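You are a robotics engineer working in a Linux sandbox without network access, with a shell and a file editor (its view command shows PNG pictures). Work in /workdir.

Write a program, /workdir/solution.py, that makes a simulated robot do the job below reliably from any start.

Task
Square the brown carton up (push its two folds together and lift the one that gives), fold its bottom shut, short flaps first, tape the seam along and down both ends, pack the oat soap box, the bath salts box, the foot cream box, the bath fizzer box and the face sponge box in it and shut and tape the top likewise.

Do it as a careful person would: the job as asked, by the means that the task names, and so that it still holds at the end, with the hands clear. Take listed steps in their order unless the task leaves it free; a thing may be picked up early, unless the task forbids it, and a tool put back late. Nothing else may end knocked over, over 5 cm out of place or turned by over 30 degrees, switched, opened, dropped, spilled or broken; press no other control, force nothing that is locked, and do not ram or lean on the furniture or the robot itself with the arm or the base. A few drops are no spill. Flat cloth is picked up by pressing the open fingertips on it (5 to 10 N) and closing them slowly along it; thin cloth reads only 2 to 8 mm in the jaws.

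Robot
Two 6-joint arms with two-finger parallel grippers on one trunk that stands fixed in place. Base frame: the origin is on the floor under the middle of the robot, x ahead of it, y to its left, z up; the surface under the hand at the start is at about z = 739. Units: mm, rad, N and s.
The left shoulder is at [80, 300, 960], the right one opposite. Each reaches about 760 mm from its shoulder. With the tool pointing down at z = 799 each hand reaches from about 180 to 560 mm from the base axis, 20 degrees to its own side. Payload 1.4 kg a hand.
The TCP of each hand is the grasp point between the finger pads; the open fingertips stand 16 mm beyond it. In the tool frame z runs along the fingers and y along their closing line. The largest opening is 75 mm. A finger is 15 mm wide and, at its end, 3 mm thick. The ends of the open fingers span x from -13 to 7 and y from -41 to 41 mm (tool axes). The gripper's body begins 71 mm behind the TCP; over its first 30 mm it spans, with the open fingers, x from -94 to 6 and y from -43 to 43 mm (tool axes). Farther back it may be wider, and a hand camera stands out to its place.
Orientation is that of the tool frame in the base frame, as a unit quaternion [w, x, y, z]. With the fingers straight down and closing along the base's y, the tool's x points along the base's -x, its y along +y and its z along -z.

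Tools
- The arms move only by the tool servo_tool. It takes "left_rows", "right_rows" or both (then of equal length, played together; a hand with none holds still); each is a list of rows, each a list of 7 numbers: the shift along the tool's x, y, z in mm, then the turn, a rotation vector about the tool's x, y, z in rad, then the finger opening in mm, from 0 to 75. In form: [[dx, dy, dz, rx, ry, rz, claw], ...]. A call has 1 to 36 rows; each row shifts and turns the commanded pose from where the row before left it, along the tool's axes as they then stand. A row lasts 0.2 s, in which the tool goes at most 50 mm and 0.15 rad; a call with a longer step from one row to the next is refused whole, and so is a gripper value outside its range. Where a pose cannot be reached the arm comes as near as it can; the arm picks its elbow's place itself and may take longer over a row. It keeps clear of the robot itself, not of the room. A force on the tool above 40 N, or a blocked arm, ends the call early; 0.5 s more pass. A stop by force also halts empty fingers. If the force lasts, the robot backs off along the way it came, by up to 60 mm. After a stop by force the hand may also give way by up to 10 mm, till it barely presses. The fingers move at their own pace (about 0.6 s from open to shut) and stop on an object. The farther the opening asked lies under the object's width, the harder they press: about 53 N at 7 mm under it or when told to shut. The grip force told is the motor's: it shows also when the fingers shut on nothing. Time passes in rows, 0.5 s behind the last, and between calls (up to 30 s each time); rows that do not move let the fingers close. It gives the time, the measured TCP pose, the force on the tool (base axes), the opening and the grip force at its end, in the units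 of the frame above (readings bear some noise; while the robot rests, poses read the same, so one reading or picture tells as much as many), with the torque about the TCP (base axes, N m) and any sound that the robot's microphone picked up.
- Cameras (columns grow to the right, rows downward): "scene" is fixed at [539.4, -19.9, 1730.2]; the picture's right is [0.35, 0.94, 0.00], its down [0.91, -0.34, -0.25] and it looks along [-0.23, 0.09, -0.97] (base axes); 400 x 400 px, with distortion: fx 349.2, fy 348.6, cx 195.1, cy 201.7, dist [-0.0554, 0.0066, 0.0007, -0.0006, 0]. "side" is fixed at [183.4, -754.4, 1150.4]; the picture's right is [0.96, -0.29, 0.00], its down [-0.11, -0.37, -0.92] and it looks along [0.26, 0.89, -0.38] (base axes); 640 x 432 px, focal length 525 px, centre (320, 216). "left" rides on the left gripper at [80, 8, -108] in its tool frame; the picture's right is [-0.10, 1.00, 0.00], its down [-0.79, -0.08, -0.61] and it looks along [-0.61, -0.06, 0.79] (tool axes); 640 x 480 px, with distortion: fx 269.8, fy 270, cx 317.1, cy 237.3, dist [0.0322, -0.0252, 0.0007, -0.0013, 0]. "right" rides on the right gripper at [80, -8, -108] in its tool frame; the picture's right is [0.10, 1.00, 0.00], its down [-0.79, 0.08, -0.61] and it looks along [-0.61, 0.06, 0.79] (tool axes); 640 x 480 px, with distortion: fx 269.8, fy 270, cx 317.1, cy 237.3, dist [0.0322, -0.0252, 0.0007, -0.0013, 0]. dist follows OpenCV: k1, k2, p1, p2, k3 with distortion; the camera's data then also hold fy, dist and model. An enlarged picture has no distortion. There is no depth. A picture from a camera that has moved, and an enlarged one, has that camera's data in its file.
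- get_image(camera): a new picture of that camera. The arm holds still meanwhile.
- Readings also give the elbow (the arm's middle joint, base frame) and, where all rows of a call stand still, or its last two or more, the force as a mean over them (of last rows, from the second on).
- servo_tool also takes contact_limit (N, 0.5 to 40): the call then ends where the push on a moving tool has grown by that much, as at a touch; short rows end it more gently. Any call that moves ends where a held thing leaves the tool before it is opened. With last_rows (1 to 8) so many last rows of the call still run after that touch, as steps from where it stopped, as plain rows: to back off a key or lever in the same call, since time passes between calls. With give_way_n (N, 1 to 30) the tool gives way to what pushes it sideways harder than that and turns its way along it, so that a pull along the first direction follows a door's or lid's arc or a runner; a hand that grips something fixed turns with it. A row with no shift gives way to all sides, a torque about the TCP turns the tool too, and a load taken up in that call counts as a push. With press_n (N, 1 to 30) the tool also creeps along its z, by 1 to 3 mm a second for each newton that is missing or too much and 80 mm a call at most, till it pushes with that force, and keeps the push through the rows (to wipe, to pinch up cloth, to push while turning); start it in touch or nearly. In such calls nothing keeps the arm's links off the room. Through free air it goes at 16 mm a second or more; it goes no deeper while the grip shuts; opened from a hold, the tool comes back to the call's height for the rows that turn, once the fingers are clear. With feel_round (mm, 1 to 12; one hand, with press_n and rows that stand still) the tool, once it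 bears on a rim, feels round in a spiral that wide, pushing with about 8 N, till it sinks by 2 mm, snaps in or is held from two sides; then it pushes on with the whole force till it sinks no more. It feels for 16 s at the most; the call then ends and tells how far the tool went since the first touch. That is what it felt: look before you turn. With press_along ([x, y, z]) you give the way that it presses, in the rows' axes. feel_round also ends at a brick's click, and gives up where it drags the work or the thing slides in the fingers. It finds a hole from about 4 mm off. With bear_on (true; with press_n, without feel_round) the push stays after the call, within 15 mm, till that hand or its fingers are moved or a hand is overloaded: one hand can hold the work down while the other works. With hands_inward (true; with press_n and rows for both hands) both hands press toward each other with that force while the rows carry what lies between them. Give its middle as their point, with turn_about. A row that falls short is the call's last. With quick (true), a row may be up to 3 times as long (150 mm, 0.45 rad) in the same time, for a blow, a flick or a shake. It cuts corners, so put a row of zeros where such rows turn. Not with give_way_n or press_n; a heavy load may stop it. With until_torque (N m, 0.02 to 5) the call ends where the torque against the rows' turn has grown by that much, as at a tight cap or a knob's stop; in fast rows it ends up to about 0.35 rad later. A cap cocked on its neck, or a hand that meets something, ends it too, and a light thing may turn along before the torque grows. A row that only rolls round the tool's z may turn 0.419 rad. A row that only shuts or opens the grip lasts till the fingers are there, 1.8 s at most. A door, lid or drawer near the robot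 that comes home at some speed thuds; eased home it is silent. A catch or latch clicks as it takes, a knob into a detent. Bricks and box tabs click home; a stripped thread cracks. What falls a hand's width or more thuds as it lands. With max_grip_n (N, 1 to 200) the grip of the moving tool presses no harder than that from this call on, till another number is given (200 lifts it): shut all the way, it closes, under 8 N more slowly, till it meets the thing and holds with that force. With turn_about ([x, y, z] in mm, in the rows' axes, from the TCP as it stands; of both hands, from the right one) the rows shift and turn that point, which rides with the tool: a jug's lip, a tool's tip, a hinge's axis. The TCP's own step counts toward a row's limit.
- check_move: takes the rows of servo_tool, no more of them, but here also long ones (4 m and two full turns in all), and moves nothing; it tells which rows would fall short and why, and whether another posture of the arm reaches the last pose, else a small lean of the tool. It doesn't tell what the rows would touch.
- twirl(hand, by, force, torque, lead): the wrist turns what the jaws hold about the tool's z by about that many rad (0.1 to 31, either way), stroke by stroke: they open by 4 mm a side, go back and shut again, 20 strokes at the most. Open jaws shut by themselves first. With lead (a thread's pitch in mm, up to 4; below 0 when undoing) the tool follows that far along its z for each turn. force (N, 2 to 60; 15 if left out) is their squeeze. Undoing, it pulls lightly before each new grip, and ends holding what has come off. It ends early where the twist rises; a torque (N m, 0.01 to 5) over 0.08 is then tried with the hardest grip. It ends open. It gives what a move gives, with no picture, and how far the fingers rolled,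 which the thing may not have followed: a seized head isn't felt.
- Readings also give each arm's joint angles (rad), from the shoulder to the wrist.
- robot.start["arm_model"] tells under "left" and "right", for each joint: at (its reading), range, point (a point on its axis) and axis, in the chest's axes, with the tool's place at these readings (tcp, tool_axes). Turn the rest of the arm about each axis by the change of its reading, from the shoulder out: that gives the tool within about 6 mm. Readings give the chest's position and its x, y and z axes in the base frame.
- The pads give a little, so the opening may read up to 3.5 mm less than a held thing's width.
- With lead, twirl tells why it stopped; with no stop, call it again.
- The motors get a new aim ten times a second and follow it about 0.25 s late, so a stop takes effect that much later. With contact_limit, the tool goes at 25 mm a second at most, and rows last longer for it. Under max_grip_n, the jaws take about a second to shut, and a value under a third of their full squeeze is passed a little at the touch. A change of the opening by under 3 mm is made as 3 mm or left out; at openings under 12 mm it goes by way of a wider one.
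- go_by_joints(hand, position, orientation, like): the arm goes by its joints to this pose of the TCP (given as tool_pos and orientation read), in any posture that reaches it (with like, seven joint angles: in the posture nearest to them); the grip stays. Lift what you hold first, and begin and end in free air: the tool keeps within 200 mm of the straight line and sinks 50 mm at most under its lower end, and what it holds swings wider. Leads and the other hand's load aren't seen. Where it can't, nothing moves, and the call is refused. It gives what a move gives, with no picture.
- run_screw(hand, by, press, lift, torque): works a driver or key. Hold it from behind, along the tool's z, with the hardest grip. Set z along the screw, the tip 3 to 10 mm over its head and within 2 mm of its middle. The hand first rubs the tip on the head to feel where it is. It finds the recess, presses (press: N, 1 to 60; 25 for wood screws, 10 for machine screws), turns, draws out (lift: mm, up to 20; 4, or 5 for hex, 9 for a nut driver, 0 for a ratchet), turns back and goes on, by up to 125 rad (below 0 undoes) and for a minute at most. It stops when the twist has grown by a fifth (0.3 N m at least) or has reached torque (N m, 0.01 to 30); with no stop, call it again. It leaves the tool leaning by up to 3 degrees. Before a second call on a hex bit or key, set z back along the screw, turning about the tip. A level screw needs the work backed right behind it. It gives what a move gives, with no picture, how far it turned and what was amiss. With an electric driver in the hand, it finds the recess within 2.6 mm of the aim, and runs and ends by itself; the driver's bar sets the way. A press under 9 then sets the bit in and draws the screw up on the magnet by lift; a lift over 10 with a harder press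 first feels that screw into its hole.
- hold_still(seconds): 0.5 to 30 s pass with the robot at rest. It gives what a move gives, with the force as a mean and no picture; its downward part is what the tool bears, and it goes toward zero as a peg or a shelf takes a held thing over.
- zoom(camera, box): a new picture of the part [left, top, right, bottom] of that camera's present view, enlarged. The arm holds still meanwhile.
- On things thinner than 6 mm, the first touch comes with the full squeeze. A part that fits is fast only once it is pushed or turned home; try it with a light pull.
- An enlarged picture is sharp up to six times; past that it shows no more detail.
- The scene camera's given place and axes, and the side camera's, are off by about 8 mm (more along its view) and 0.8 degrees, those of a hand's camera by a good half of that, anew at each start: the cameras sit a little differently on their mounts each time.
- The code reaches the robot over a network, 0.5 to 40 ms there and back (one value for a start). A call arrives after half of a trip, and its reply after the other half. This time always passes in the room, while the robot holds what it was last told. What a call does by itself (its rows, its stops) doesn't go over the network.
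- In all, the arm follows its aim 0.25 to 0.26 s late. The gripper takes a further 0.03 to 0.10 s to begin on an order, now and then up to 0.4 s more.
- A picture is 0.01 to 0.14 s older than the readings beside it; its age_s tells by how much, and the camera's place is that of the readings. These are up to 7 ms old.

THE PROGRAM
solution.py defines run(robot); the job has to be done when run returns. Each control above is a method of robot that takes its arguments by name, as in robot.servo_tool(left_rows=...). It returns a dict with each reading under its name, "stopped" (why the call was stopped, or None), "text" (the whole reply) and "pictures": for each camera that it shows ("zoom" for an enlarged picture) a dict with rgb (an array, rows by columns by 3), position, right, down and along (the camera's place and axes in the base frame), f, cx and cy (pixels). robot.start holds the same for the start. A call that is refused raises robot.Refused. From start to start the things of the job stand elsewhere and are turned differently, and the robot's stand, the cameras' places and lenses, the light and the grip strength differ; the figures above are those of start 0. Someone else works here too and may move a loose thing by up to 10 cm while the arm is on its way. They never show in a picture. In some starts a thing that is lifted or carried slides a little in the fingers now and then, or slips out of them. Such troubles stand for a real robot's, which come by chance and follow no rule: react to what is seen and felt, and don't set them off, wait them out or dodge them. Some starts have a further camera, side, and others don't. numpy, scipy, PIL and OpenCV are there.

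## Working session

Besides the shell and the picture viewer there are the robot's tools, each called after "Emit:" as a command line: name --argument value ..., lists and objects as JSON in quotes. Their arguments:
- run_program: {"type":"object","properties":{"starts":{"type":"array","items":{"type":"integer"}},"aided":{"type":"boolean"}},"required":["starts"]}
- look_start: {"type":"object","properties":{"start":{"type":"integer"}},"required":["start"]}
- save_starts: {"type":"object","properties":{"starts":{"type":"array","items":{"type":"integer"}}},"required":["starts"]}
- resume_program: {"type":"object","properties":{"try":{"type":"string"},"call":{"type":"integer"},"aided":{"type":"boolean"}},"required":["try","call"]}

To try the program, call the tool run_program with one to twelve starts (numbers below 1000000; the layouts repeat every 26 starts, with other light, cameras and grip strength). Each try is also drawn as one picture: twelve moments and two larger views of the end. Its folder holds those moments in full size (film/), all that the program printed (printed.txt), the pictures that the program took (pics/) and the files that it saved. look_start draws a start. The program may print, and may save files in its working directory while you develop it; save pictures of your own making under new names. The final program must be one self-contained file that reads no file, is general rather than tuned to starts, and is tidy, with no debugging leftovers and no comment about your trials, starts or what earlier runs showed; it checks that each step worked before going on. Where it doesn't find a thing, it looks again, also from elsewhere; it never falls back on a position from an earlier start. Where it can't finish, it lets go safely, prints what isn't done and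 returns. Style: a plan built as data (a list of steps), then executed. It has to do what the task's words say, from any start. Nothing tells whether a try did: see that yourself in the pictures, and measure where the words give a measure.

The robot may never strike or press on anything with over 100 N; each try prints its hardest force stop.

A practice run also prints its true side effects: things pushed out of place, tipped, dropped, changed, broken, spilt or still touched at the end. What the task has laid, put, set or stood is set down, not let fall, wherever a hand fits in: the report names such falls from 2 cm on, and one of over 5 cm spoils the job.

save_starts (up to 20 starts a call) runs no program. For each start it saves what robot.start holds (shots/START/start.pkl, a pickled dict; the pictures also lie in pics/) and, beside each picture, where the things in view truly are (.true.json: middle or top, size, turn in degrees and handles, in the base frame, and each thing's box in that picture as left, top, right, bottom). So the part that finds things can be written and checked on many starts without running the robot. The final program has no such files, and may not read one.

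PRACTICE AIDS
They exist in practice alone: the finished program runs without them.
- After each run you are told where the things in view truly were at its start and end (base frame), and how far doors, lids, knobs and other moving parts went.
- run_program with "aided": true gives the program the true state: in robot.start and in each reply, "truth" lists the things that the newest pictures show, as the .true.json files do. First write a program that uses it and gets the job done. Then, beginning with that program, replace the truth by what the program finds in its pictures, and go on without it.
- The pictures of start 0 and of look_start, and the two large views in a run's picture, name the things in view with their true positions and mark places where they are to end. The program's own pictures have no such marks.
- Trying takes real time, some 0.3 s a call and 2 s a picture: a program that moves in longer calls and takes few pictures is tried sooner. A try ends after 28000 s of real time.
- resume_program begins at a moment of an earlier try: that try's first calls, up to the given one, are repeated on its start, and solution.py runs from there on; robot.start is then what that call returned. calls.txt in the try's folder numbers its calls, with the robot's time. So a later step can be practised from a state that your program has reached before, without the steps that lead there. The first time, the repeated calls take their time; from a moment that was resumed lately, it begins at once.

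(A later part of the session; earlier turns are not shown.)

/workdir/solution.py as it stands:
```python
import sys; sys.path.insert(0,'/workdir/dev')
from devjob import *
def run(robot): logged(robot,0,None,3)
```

```bash
cd /workdir && wc -l src/*.py && cat go.sh
```

```text
   207 src/a_geometry.py
   327 src/b_motion.py
   227 src/c_vision.py
   428 src/d_find.py
   245 src/e_paths.py
   253 src/f_bench.py
   645 src/g_job.py
  2332 total
cat > /workdir/solution.py <<F
import sys; sys.path.insert(0,'/workdir/dev')
from devjob import *
def run(robot): logged(robot,$1)
F
```

```bash
cd /workdir && cat src/g_job.py
```

```text
from f_bench import *

# ---------------------------------------------------------------- the ways to do each thing

SWINGS = sorted(range(-72, 73, 12), key=abs)
INWARD = [R for R in TURNS if R[1, 2] > 0.45 and R[2, 2] < -0.4]
SLANTS = sorted(itertools.product(range(-60, 61, 15), (0, 10, -10, 20, -20), (0, 12, -12, 24, -24)),
                key=lambda slant: np.abs(slant) @ (1, 4, 3))
GUN_GRASPS = [gun_grasp(lean, flip) for lean in (0, 15, 30, 42, 52) for flip in (1, -1)]
GUN = load("tape gun", None, TAPING_GRASP)


def slidings(course, point, out, force):
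    """The ways for each hand to lead the carton through some states."""
    body, poses = course[0].bounds(), [carton.pose for carton in course]
    return [ways(functools.partial(sliding, body, poses, h, point + s * out * (body.half + 3), s * out, force),
                 (0, 75, -75), (10, 25, 40, 55), (0, 30, 45, 55)) for h, s in SIDE.items()]


def draggings(course, point, out, force):
    """The ways for each hand to drag the flat carton by its upper face."""
    body, poses = course[0].bounds(), [carton.pose for carton in course]
    return [ways(functools.partial(sliding, body, poses, h, point + s * out, -EY, force),
                 (0, 75, -75), (10, 25, 40), [0]) for h, s in SIDE.items()]


def squarings(carton):
    """The ways for each hand alone, and for both at the same place along their folds."""
    @functools.cache
    def outline(hand, *option):
        return {hand: [aim for k, aim in enumerate(squaring(carton, hand, *option)) if k in (0, 1, 3, 6, 9)]}

    left, right = (ways(functools.partial(outline, h), (0, -20, 20), (42, 36, 30), (0.2, 0, 0.4, 0.6)) for h in SIDE)
    return [left, right, together(left, right, lambda a, b: a[0] == b[0])]


def reachings(carton):
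    def reach(hand, swing):
        return {hand: standing(carton.pose, carton.pose, hand, swing, 1 if swing > 0 else -1, 0)[hand][:2]}
    return ways(reach, SIDE, SWINGS)


def creasings(carton, side):
    return ways(functools.partial(creasing, carton, side), SIDE, SWINGS, (1, -1), (0, 22, -22, 44, -44))


def short_foldings(carton):
    """The ways to crease each flap, and to press them with each hand alone and with both together."""
    one = functools.cache(functools.partial(short_folding, carton))
    left, right = (ways(functools.partial(one, h), (15, 30, 0, 40), (0, 15 * s, 30 * s)) for h, s in SIDE.items())
    return [left, right, *(creasings(carton, s) for s in (1, -1) if carton.flaps[1 - s] < 14), together(left, right)]


def long_foldings(carton, side):
    return ways(functools.partial(long_folding, carton, side), (0, 45, -45, 80, -80), SIDE, ROOFS)


def holdings(carton):
    right = [gun_aim(carton.top, place) for place in (READY, *STRIP[1][:2])]
    return ways(lambda lean: {"right": right, "left": holding(carton, lean)["left"][::2]}, (35, 25, 45), load=GUN)


def steadyings(carton):
    """The gun's way over the far half of the seam, and the ways for the left hand beside it."""
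    right = [gun_aim(carton.top, place) for place in (*STRIP[2][:2], *STRIP[3][:2], TEAR)]

    def both(R, along):
        left = steadying(carton.top, R, along)["left"]
        return {"right": right, "left": left[:1] * 2 + left[2:] * 3}
    return [ways(lambda: {"right": right}, load=GUN), ways(both, INWARD, (50, 90), load=GUN)]


def tapings(carton):
    alone, steadied = steadyings(carton)
    return [alone, holdings(carton), steadied]


def closings(carton):
    return [*tapings(carton), long_foldings(carton, 1), long_foldings(carton.bent(1, 45), -1)]


def rolled(carton):
    """The carton as it rolls a quarter turn over its far foot edge."""
    bounds = carton.bounds()
    corner = np.sign((np.cross(UP, carton.pose.R[:, 0]) + UP) @ carton.pose.R) * (0, 1, 1)
    edge = bounds.pose @ Pose(-corner * bounds.half)
    return [carton._replace(pose=edge @ Pose(ZERO, turn(EX, a)) @ edge.inverse() @ carton.pose)
            for a in range(0, 91, 15)]


def rollings(carton):
    """The fingertips lift it by points low on the near side, between which it swings."""
    R = carton.pose.R
    return slidings(rolled(carton), np.cross(UP, R[:, 0]) @ R * (0, 55, 36) - 22 * UP @ R, EX, 8)


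def placings(carton):
    return [ways(functools.partial(placing, carton, GIFTS[name] / 2, slot, 35 * bool(slot.under)),
                 (12, 5, 0), (0, -8), (0, 180), (20, 0)) for name, slot in SLOTS.items()]


# ---------------------------------------------------------------- the job

class Job(Bench):
    """The steps. Each does what is still missing of its goal, and raises Failed if it falls short."""

    crease, aside = 9, 0

    def approach(self, paths):
        """Bring the hands to the first aims of their paths, and an idle one out of the way."""
        rig = self.rig
        for h in SIDE:
            if h not in paths and not rig.arms[h].load.weight:
                rig.park(h)
        for h, path in paths.items():
            if h == "left" and "right" in paths and rig.gaps(h, rig.arms[h].solve(path[0].pose)[0], 0, rig.blocks) < 30:
                rig.park("right")
            rig.travel(h, path[0])

    def follow(self, paths, first=1, last=None, **options):
        self.rig.move({h: path[first:last] for h, path in paths.items()}, **options)

    def let_go(self):
        """Bring the hands clear, and put what they hold back where it lay."""
        self.rig.withdraw()
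        for h, arm in self.rig.arms.items():
            if arm.load.weight:
                self.set_down(h, self.place(arm.load.names[0]))
        self.rig.park()

    # ------------------------------------------------------------ moving things

    def carry(self, paths, states):
        """Lead the carton between two fingertips; on the way it may come to be in any of some states."""
        self.approach(paths)
        self.guesses += states
        self.rig.lead({h: path[1:-2] for h, path in paths.items()}, 12)
        self.note("lags", option=self.rig.lags[3 - len(paths["left"]):])  # DEV
        self.follow(paths, -2, speed=12)

    def leading(self, carton, last, least):
        """The ease of sliding the carton to a pose, and the paths of two fingertips that do it."""
        leadings = draggings if carton.is_flat else slidings
        if carton.is_flat:
            force, grips = 5, [(vec(x, -3, along), (140 - x) * EX) for x in (25, 65) for along in (0, 35, -35)]
        else:
            force, z = (6 + len(self.packed) / 2, 10) if carton.below else (2 + carton.flaps[0] / 22, -22)
            grips = [(vec(0, along, z), s * EX) for along in (0, 35, -35) for s in (1, -1)]
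            if abs(carton.pose.R[2, 2]) > 0.9:
                grips += [(vec(along, 0, z), s * EY) for along in (0, 60, -60) for s in (1, -1)]
        rough, fine = carton.course(last, 4), carton.course(last, 1 + int(apart(carton.pose, last) / 25))
        room = min(self.room(state.bounds(), overhang=55) for state in rough[1:])
        best = least, None
        for point, out in grips:
            ease, options = min(0.35, 0.2 + room / 60) - norm(point) / 600, []
            for way in leadings(rough, point, out, force):
                if ease > best[0] and (rough[2].pose.R @ out)[1] > 0:
                    rated, option, _ = self.rate(way, ["table"], enough=0.35, least=best[0])
                    ease, options = min(ease, rated), [*options, option]
            if options and ease > best[0]:
                both = zip(SIDE, leadings(fine + fine[-1:], point, out, force), options)
                best = ease, {h: way.make(*option)[h] for h, way, option in both}
                best[1]["left"][0].pose.how = point, out, options  # DEV
        return best

    def slide(self, goal):
        """Slide the carton to a goal, or to a stage from where another grip leads on."""
        carton, last = self.carton, goal
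        best, paths = self.leading(carton, goal, 0)
        for out, swing in itertools.product((0, 45, 90), (0.5, 0.3, 0.7, 0, 1)):
            if best > 0.17:
                break
            stage = Pose((carton.pose.p + goal.p) / 2 + out * EX, carton.pose.toward(goal, swing).R)
            ease, first = self.leading(carton, stage, best)
            if first:
                ease = min(ease, self.leading(carton._replace(pose=stage), goal, best or 0.01)[0])
            if ease > best:
                best, paths, last = ease, first, stage
        if not paths:
            raise Failed("the arms have no room for moving the carton")
        self.note("slide", ease=best, option=(last, paths["left"][0].pose.how))  # DEV
        self.carry(paths, [carton.at(state.pose) for state in carton.course(last, 2)[:0:-1]])
        self.expect(carton.at(last))
        self.see_carton()

    def bring(self, needs, *space):
        """Move the carton to where the hands can do what is needed."""
        for slides in range(5):
            goal = self.station(self.carton, needs, *space)
            if apart(goal.pose, self.carton.pose) < 1 + 8 * slides:
                return
            self.slide(goal.pose)

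    def pickings(self, name, pose, hand, grasp):
        """Down to a thing, with the fingers open round it."""
        blocks = self.rig.blocks
        wide = min(75, 20 + 2 * np.abs(grasp.R[:, 1]) @ blocks[name].half) if name in GIFTS else 60
        way = UP - 0.5 * (pose @ grasp).R[:, 2] * (1, 1, 0)
        near = [Block(block.pose + -6 * UP * other.endswith("tray"), block.half)
                for other, block in blocks.items() if other not in (name, "handle")]
        return {hand: [Aim(pose @ grasp + up * way, round(wide), ZERO, near) for up in (70, 32, 0)]}

    def take(self, name, hand, grasp):
        """Look at a thing from just over it, grip it and lift it."""
        rig, moved = self.rig, np.inf
        for _ in range(7):
            before, half = self.place(name), rig.blocks[name].half
            over, *down = self.pickings(name, before, hand, grasp)[hand]
            if rig.ease({hand: [over, *down]}, (*rig.blocks, "other arm")) < -0.2:
                raise Failed("the %s has been moved out of the hand's reach" % name)
            if apart(over.pose, rig.arms[hand].aim.pose) > 30:
                self.approach({hand: [over]})
            if moved < 4:
                break
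            rig.wait(0.5)
            seen = self.see(name, [self.eyes.look(hand)])
            turns = range(0, 360, 90 if half[0] == half[1] else 180) if name in GIFTS else [0]
            self.mark(name, min((seen @ level(0, 0, 0, yaw) for yaw in turns), key=lambda pose: apart(pose, before)))
            moved = norm(seen.p - before.p)
        lag = rig.steer(hand, down, 12)
        rig.grip(hand, 0, GENTLY if name in GIFTS else 200)
        self.note("grip", option=(lag, rig.width(hand), rig.reading[hand + "_grasp_force"]))  # DEV
        rig.arms[hand].load = load(name, half, squared(grasp))
        thickness = 2 * half[np.abs(grasp.R[:, 1]).argmax()] if name in GIFTS else 22
        if (not -5 < rig.width(hand) - thickness < 3 + apart(grasp, squared(grasp)) / 3
                or self.see_load(hand, *(grasp.inverse().p, 2) * (name in GIFTS)) > 14):
            self.release(hand, over.grip)
            raise Failed("the fingers have missed the " + name)
        rig.move({hand: Aim(over.pose, 0)}, 15)

    def release(self, hand, opening):
        self.rig.arms[hand].load = NO_LOAD
        self.rig.grip(hand, opening, GENTLY)
        self.rig.grip(hand, opening)

    def set_down(self, hand, pose):
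        rig, arm = self.rig, self.rig.arms[hand]
        name = arm.load.names[0]
        self.approach({hand: [Aim(pose @ arm.load.grasp + 60 * UP, 0)]})
        self.see_load(hand)
        over, _, low = self.pickings(name, pose, hand, arm.load.grasp)[hand]
        rig.move({hand: Aim(low.pose + 12 * UP, 0)}, 15)
        arm.load = NO_LOAD
        self.mark(name, pose)
        try:
            rig.move({hand: Aim(low.pose, 0)}, 4, rest=1)
        finally:
            self.release(hand, low.grip)
        rig.move({hand: over})
        self.see(name, [self.eyes.look(hand)])

    def relay(self, name, hand, grasps, places, later):
        """Move a thing to one of some places, where the hand can take it in one of the later grasps."""
        def rate(pose, grasps, least=-1):
            takings = ways(functools.partial(self.pickings, name, pose, hand), grasps)
            return self.rate(takings, self.rig.blocks, enough=EASY, least=least)[0]

        eases = [rate(self.place(name), [grasp]) for grasp in grasps]
        grasps = [grasp for grasp, ease in zip(grasps, eases) if ease >= np.clip(max(eases), -0.15, 0.1)][:4]
        best, choice = -0.2, None
        for place in places:
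            then = rate(place, later, best)
            for grasp in grasps if then > best else ():
                ease = min(then, rate(place, [squared(grasp)], best), EASY)
                if ease > best:
                    best, choice = ease, (grasp, place)
            if best >= 0.2:
                break
        if not choice:
            raise Failed("the arm has no room for moving the " + name)
        self.note("relay", ease=best, option=(max(eases), choice[1], choice[0].R))  # DEV
        self.take(name, hand, choice[0])
        self.set_down(hand, choice[1])

    # ------------------------------------------------------------ squaring

    def reach_folds(self):
        """Bring the fingertips down beside both folds; gives their paths."""
        carton = self.carton
        options, _ = self.choose("squaring", squarings(carton)[2], ["table"], 0.2)
        paths = {h: squaring(carton, h, *option, self.crease) for h, option in zip(SIDE, options)}
        self.approach(paths)
        self.guesses = [lying(carton.flat, angle) for angle in (34, 0, 22, 50, 70, 90)]
        self.follow(paths, 1, 2, speed=10, rest=2)
        return paths

    def pry(self, paths):
        """Push the left fold against the right hand, which lifts the other fold till it gives."""
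        rig = self.rig
        lags = {h: rig.lag(h, path[1]) for h, path in paths.items()}
        for h in SIDE:
            paths[h] = shifted(paths[h], -lags["right"] * (1, 1, 0) - lags[h] * UP)

        def go(*stages, wider=0, share=1):
            aims = {h: [Aim(path[k].pose, path[k].grip and path[k].grip + wider, share * path[k].force) for k in stages]
                    for h, path in paths.items()}
            rig.move(aims, 8, rest=1)
            return norm(rig.pose("right") @ TIP - rig.pose("left") @ TIP)

        for wider in (0, 3.5, -3.5):
            if go(2, wider=wider) < 360 or (shut := go(3, wider=wider)) < 340:
                self.note("slipped", option=(wider, rig.width("right")), snap=None)  # DEV
                self.crease -= 0.7
                raise Failed("a fingertip has slipped over its fold")
            self.note("shut", option=(*lags.values(), shut, rig.width("right")), snap=None)  # DEV
            if go(4, 5, 6, wider=wider) < shut - 8:
                go(7, 8, 9, wider=wider)
                go(8, 7, wider=wider, share=0.3)
< truncated lines 309-330 >
....follow(onward, 0, 1, speed=6, rest=1)
        rig.shift("left", flat.R @ (-20, 0, 20))
        rig.shift("left", flat.R @ (-110, -40, 130))
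        self.follow(onward, 1, 4, speed=10)
        self.note("over", snap=None)  # DEV
        rig.wait(10)
        self.follow(onward, 4, speed=12)
        self.expect(*self.guesses[::-1])
        self.see_carton()
        if abs(self.carton.skew) > 7:
            raise Failed("the carton does not stay square")

    def stand(self):
        first = self.carton
        if first.is_upright:
            return

        def standings(last):
            return ways(functools.partial(standing, first.pose, last.pose), SIDE, SWINGS, (1, -1))

        upright = first._replace(pose=level(*first.pose.p[:2], self.height + BRIM, heading(first.pose.R[:, 0])))
        last = self.station(upright, lambda carton: [*short_foldings(carton), standings(carton)])
        (hand, *_), paths = self.choose("standing the carton up", standings(last))
        self.approach(paths)
        self.guesses += [last, upright]
        try:
            self.follow(paths, 1, 4, rest=2)
            self.follow(paths, 4, -1, speed=18)
        finally:
            self.rig.grip(hand, 40)
        self.follow(paths, -1)
        self.expect(last, first)
        self.see_carton()
        if not self.carton.is_upright:
            raise Failed("the carton does not stand")

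    # ------------------------------------------------------------ folding

    def fold_short(self):
        self.bring(short_foldings)
        for side in (1, -1):
            if self.carton.flaps[1 - side] < 14:
                (hand, *_), paths = self.choose("a short flap", creasings(self.carton, side))
                self.approach(paths)
                try:
                    self.follow(paths, 1, 3, speed=14, rest=3)
                    self.follow(paths, 3, 5, speed=12, rest=10)
                    self.note("creased", snap=None)  # DEV
                    self.follow(paths, 5, 6, speed=12)
                finally:
                    self.rig.grip(hand, 40)
                self.follow(paths, 6, speed=14)
                self.expect(self.carton.bent(1 - side, 25))
                self.see_carton()
        if min(self.carton.flaps[::2]) < 14:
            raise Failed("a short flap has not been creased")
        self.bring(short_foldings)
        _, paths = self.choose("the short flaps", short_foldings(self.carton)[-1])
        self.approach(paths)
        self.follow(paths, speed=10)
        self.note("in", snap=None)  # DEV
        self.rig.wait(15)
        self.rig.move({h: [Aim(aim.pose, 0) for aim in path[-2:2:-1]] for h, path in paths.items()}, 15)
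        self.expect(self.carton._replace(flaps=(90, 0, 90, 0)))
        self.rig.move({h: Aim(arm.aim.pose + 60 * UP, 0) for h, arm in self.rig.arms.items()})
        self.see_carton()
        if min(self.carton.flaps[::2]) < 81:
            raise Failed("a short flap does not stay down")

    def fold_long(self):
        self.bring(closings)
        for side in (1, -1):
            if self.carton.flaps[2 - side] < 30:
                _, paths = self.choose("a long flap", long_foldings(self.carton, side))
                self.approach(paths)
                self.follow(paths, 1, -1, speed=10)
                self.note("long", snap=None)  # DEV
                self.rig.wait(10)
                self.follow(paths, -1, speed=14)
                self.expect(self.carton.bent(2 - side, 45))
                self.see_carton()
        if min(self.carton.flaps[1::2]) < 30:
            raise Failed("a long flap has not been folded")

    def turn_over(self):
        if not self.carton.below:
            self.expect(Carton(self.carton.pose @ Pose(ZERO, turn(EX, 180)), below=90, skew=-self.carton.skew))
        while not self.carton.is_upright:
            self.bring(rollings, lambda carton: rolled(carton)[::6])
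            first, last = rolled(self.carton)[::6]
            left, right = (self.choose("turning the carton over", way)[1] for way in rollings(first))
            self.carry({**left, **right}, [last])
            self.expect(last, first)
            self.see_carton()
            if abs(self.carton.pose.R[2, 2] - first.pose.R[2, 2]) < 0.5:
                raise Failed("the carton has not rolled over")

    # ------------------------------------------------------------ taping

    def turn_gun(self):
        """Lay the gun crosswise, unless the wrist can already take it the right way round."""
        as_it_lies = ways(lambda: self.pickings("tape gun", self.gun, "right", TAPING_GRASP))
        if self.rate(as_it_lies, self.rig.blocks)[0] < -0.12:
            guns = (hub @ Pose(-HUB * (1, 1, 0)) for hub in self.spots("tape gun", vec(42, 42, 29), self.gun @ HUB))
            guns = (gun for gun in guns if self.room(Block(gun @ Pose((-140, 45, 0)), vec(155, 50, 29)),
                                                     ("tape gun", "handle", "tape tray"), 200) > 20)
            self.relay("tape gun", "right", GUN_GRASPS, guns, [TAPING_GRASP])

    def return_gun(self):
        homes = [self.gun_home @ level(*HUB, yaw) @ Pose(-HUB - back * EX) for back in (0, 15) for yaw in (0, 8, -8)]
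        self.relay("tape gun", "right", GUN_GRASPS, homes, GUN_GRASPS)
        if apart(self.gun @ Pose(HUB), self.gun_home @ Pose(HUB)) > 50:
            raise Failed("the tape gun is not at its place")

    def hold(self):
        """Press the long flaps shut with the left hand."""
        paths = holding(self.carton, *self.choose("holding the flaps", holdings(self.carton), enough=EASY)[0])
        self.approach(paths)
        self.follow(paths, speed=10, rest=2)
        self.note("held", snap=None)  # DEV
        if self.rig.lag("left", paths["left"][-1])[2] < -14:
            raise Failed("the long flaps do not shut")

    def roll(self, stroke):
        """Press the roller on and run it along a stroke; tells whether tape was heard to come off."""
        rig, top, normal = self.rig, self.carton.top @ Pose(self.aside * EY), stroke.normal
        first, last, off = vec(*stroke.first), vec(*stroke.last), vec(normal[0], normal[2], 0)
        press, trim, heard = 5.5 + 1.5 * normal[2], ZERO, len(rig.sounds)
        legs = np.linspace(first, last, 2 + int(norm((last - first)[:2]) / 22 + 0.5))
        self.see_load("right")
        grasp = rig.arms["right"].load.grasp
        o = []  # DEV
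        for place, force in ((first + (24, 10, 0) * off, 0), (first, 1), *((leg, press) for leg in legs),
                             (last + 2 * off, 0), (last + 12 * off, 0)):
            aim = gun_aim(top, place, grasp, -force * normal)
            n = len(rig.sounds)  # DEV
            rig.move({"right": aim._replace(pose=aim.pose + top.R @ trim)}, 7, rest=1)
            lag = rig.lag("right", aim) @ top.R
            trim = np.clip(trim + 0.7 * (lag - normal * (lag @ normal) * (force > 0)), -20, 20)
            o.append("%d,%d,%d" % tuple(((place[0], 0, place[1]) - lag).round()) + "".join(w[0].upper() for w in rig.sounds[n:]))  # DEV
        self.note("roll", option=o[2:])  # DEV
        return rig.sounds[heard:].count("rip") >= len(legs) - 2

    def lay_strip(self, stroke):
        for self.aside in self.aside + vec(0, -16, 16):
            if self.roll(stroke):
                return
        raise Failed("the tape does not stick")

    def tape(self):
        self.bring(tapings)
        rig, top = self.rig, self.carton.top

        def gun_at(place):
            return gun_aim(top, place, rig.arms["right"].load.grasp)

        steady = steadying(top, *self.choose("steadying the carton", steadyings(self.carton)[1])[0])
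        self.turn_gun()
        self.take("tape gun", "right", TAPING_GRASP)
        self.hold()
        self.aside = 0
        self.guesses = [self.carton._replace(flaps=(90, angle) * 2) for angle in (90, 45)]
        rig.travel("right", gun_at(READY))
        self.lay_strip(STRIP[0])
        rig.move({"right": gun_at((-134, 24, 5))}, 10)
        self.lay_strip(STRIP[1])
        rig.shift("left", 60 * UP, speed=12)
        rig.travel("left", steady["left"][0])
        self.lay_strip(STRIP[2])
        rig.move({"right": gun_at((150, 24, 56))}, 10)
        self.follow(steady, speed=10, rest=1)
        self.lay_strip(STRIP[3])
        heard = len(rig.sounds)
        for lift in (0, 25, 50):
            if "snap" not in rig.sounds[heard:]:
                rig.move({"right": gun_at(TEAR + lift * EY)}, 15)
        self.note("cut", option=rig.sounds[heard:], snap=None)  # DEV
        rig.move({"left": steady["left"][1::-1]}, 12)
        self.set_down("right", self.gun)
        views = self.eyes.watch(self.carton.pose.p)
        self.see_carton(views)
        bare = bare_spots(views, self.carton)
        self.note("tape", option=100 * bare_spots.contrasts)  # DEV
        if bare:
            raise Failed("the tape is missing in %d places" % bare)
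        self.expect(self.carton._replace(flaps=(90,) * 4))

    # ------------------------------------------------------------ packing

    def make_ready(self):
        """Move the open carton to where the packing hand reaches into it."""
        self.bring(placings)

    def packings(self, name):
        box, hand, slot, base = self.rig.blocks[name], PACKER, SLOTS[name], self.base(name)

        def whole(lean, tilt, facing, yaw, entry):
            half = np.abs(turn(UP, facing) @ box.half)
            picked = self.pickings(name, box.pose, hand, gift_grasp(box.half, slot, facing, tilt))
            return {hand: picked[hand][::2] + placing(self.carton, half, slot, base, lean, tilt, yaw, entry)[hand]}
        return ways(whole, (12, 5, 0), (0, -8), facings(box.half), (0, 180), (20, 0))

    def fetch(self, name):
        """Set a box that is hard to reach down where the packing hand can take it from above."""
        half = self.rig.blocks[name].half
        grasps = [gift_grasp(half, SLOTS[name], facing, *slant) for slant in SLANTS for facing in facings(half)]
        self.relay(name, PACKER, grasps, self.spots(name, half, vec(400, 260, 0)), grasps[:len(facings(half))])

    def pack(self, name):
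        rig, hand = self.rig, PACKER
        if self.rate(self.packings(name), rig.blocks, enough=0.05)[0] < 0.05:
            self.fetch(name)
        (_, tilt, facing, *_), paths = self.choose("packing the " + name, self.packings(name), rig.blocks, 0.12)
        over, _, *path = paths[hand]
        grasp = gift_grasp(rig.blocks[name].half, SLOTS[name], facing, tilt)
        self.take(name, hand, grasp)
        rig.travel(hand, path[0])
        self.see_load(hand)
        slid = path[-1].pose.R @ (rig.arms[hand].load.centre - grasp.inverse().p)
        rig.steer(hand, shifted(path[1:-2], -slid), 14)
        for across in (0, 6, -6):
            down = shifted(path[-2:], across * self.carton.pose.R[:, 1] - slid)
            lag = rig.steer(hand, [down[0], *down], 14, 30)
            self.note("low", option=lag)  # DEV
            if lag[2] > -9:
                break
        else:
            raise Failed("the %s does not go in" % name)
        self.release(hand, over.grip - 13)
        rig.move({hand: [Aim(aim.pose) for aim in path[-2:0:-1]]}, 14)
        half = np.abs(turn(UP, facing) @ rig.blocks[name].half).round(1)
        place = vec(0, 32 * SLOTS[name].side, FLOOR + self.base(name) + half[2])
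        self.see_packed(name, Block(Pose(place), half), [self.eyes.look(hand)])
        self.note("placed", inside=1)  # DEV
        rig.move({hand: Aim(path[0].pose)})

    def spread(self):
        """Open the fingers between the two outer boxes, which slides them to the walls."""
        rig, hand = self.rig, PACKER
        across = np.mean([box.pose.p[1] for box in self.packed.values()])
        _, paths = self.choose("the gap in the carton", ways(functools.partial(spreading, self.carton, across),
                                                             (0, 180), (20, 0)))
        path, middle = paths[hand], self.carton.pose.R @ (0, -1 - across, 0)
        self.approach(paths)
        rig.steer(hand, path[1:], 14)
        rig.move({hand: [Aim(path[-1].pose + t * middle, 39 * t) for t in (0.35, 0.55, 0.75, 0.88, 1)]}, rest=3)
        rig.move({hand: [Aim(aim.pose + middle, 20) for aim in path[:0:-1]]}, 14)
        views = [self.eyes.look(hand)]
        for name, (pose, half) in self.packed.items():
            self.see_packed(name, Block(Pose((pose.p[0], 44 * SLOTS[name].side, pose.p[2])), half), views)
        self.note("spread", inside=1)  # DEV
        rig.move({hand: Aim(path[0].pose)})
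        if np.ptp([box.pose.p[1] for box in self.packed.values()]) < 93:
            raise Failed("the gap between the boxes is too narrow")

    # ------------------------------------------------------------ carrying the plan out

    def recover(self, step):
        """After a failure, bring the hands clear and see how things stand."""
        self.let_go()
        if self.carton:
            self.see_carton()
            for name in step.things:
                if name in GIFTS:
                    self.see_lost(name)
                else:
                    self.see_gun()

    def attempt(self, step):
        for tries in range(6):
            try:
                if tries:
                    self.recover(step)
                if not self.packed.keys() & step.things:
                    step.action(self, *GIFTS.keys() & step.things)
                return True
            except Failed as trouble:
                print("%s: %s" % (step.goal, trouble))
                self.note("failed", failed=1)  # DEV
        return False


Step = namedtuple("Step", "goal action things", defaults=((),))


def shutting(end):
    return [Step("fold the short %s flaps in" % end, Job.fold_short),
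            Step("fold the long %s flaps over them" % end, Job.fold_long),
            Step("tape the %s seam along and down both ends" % end, Job.tape, ["tape gun"])]


def packing(*names):
    return [Step("pack the " + name, Job.pack, [name]) for name in names]


PLAN = [Step("find the things on the table", Job.survey),
        Step("push the carton's folds together and lift the one that gives", Job.unfold),
        Step("square the carton up", Job.square),
        Step("stand it with its bottom up", Job.stand),
        *shutting("bottom"),
        Step("turn the carton over", Job.turn_over),
        Step("bring it within reach", Job.make_ready),
        *packing("bath salts box", "oat soap box"),
        Step("make room between them", Job.spread),
        *packing("foot cream box", "face sponge box", "bath fizzer box"),
        *shutting("top"),
        Step("put the tape gun back", Job.return_gun, ["tape gun"])]


def run(robot):
    job = Job(robot)
    for k, step in enumerate(PLAN):
        if not job.attempt(step):
            print("Not done: " + "; ".join(step.goal for step in PLAN[k:]))
            break
    job.attempt(Step("bring the hands clear", Job.let_go))
```

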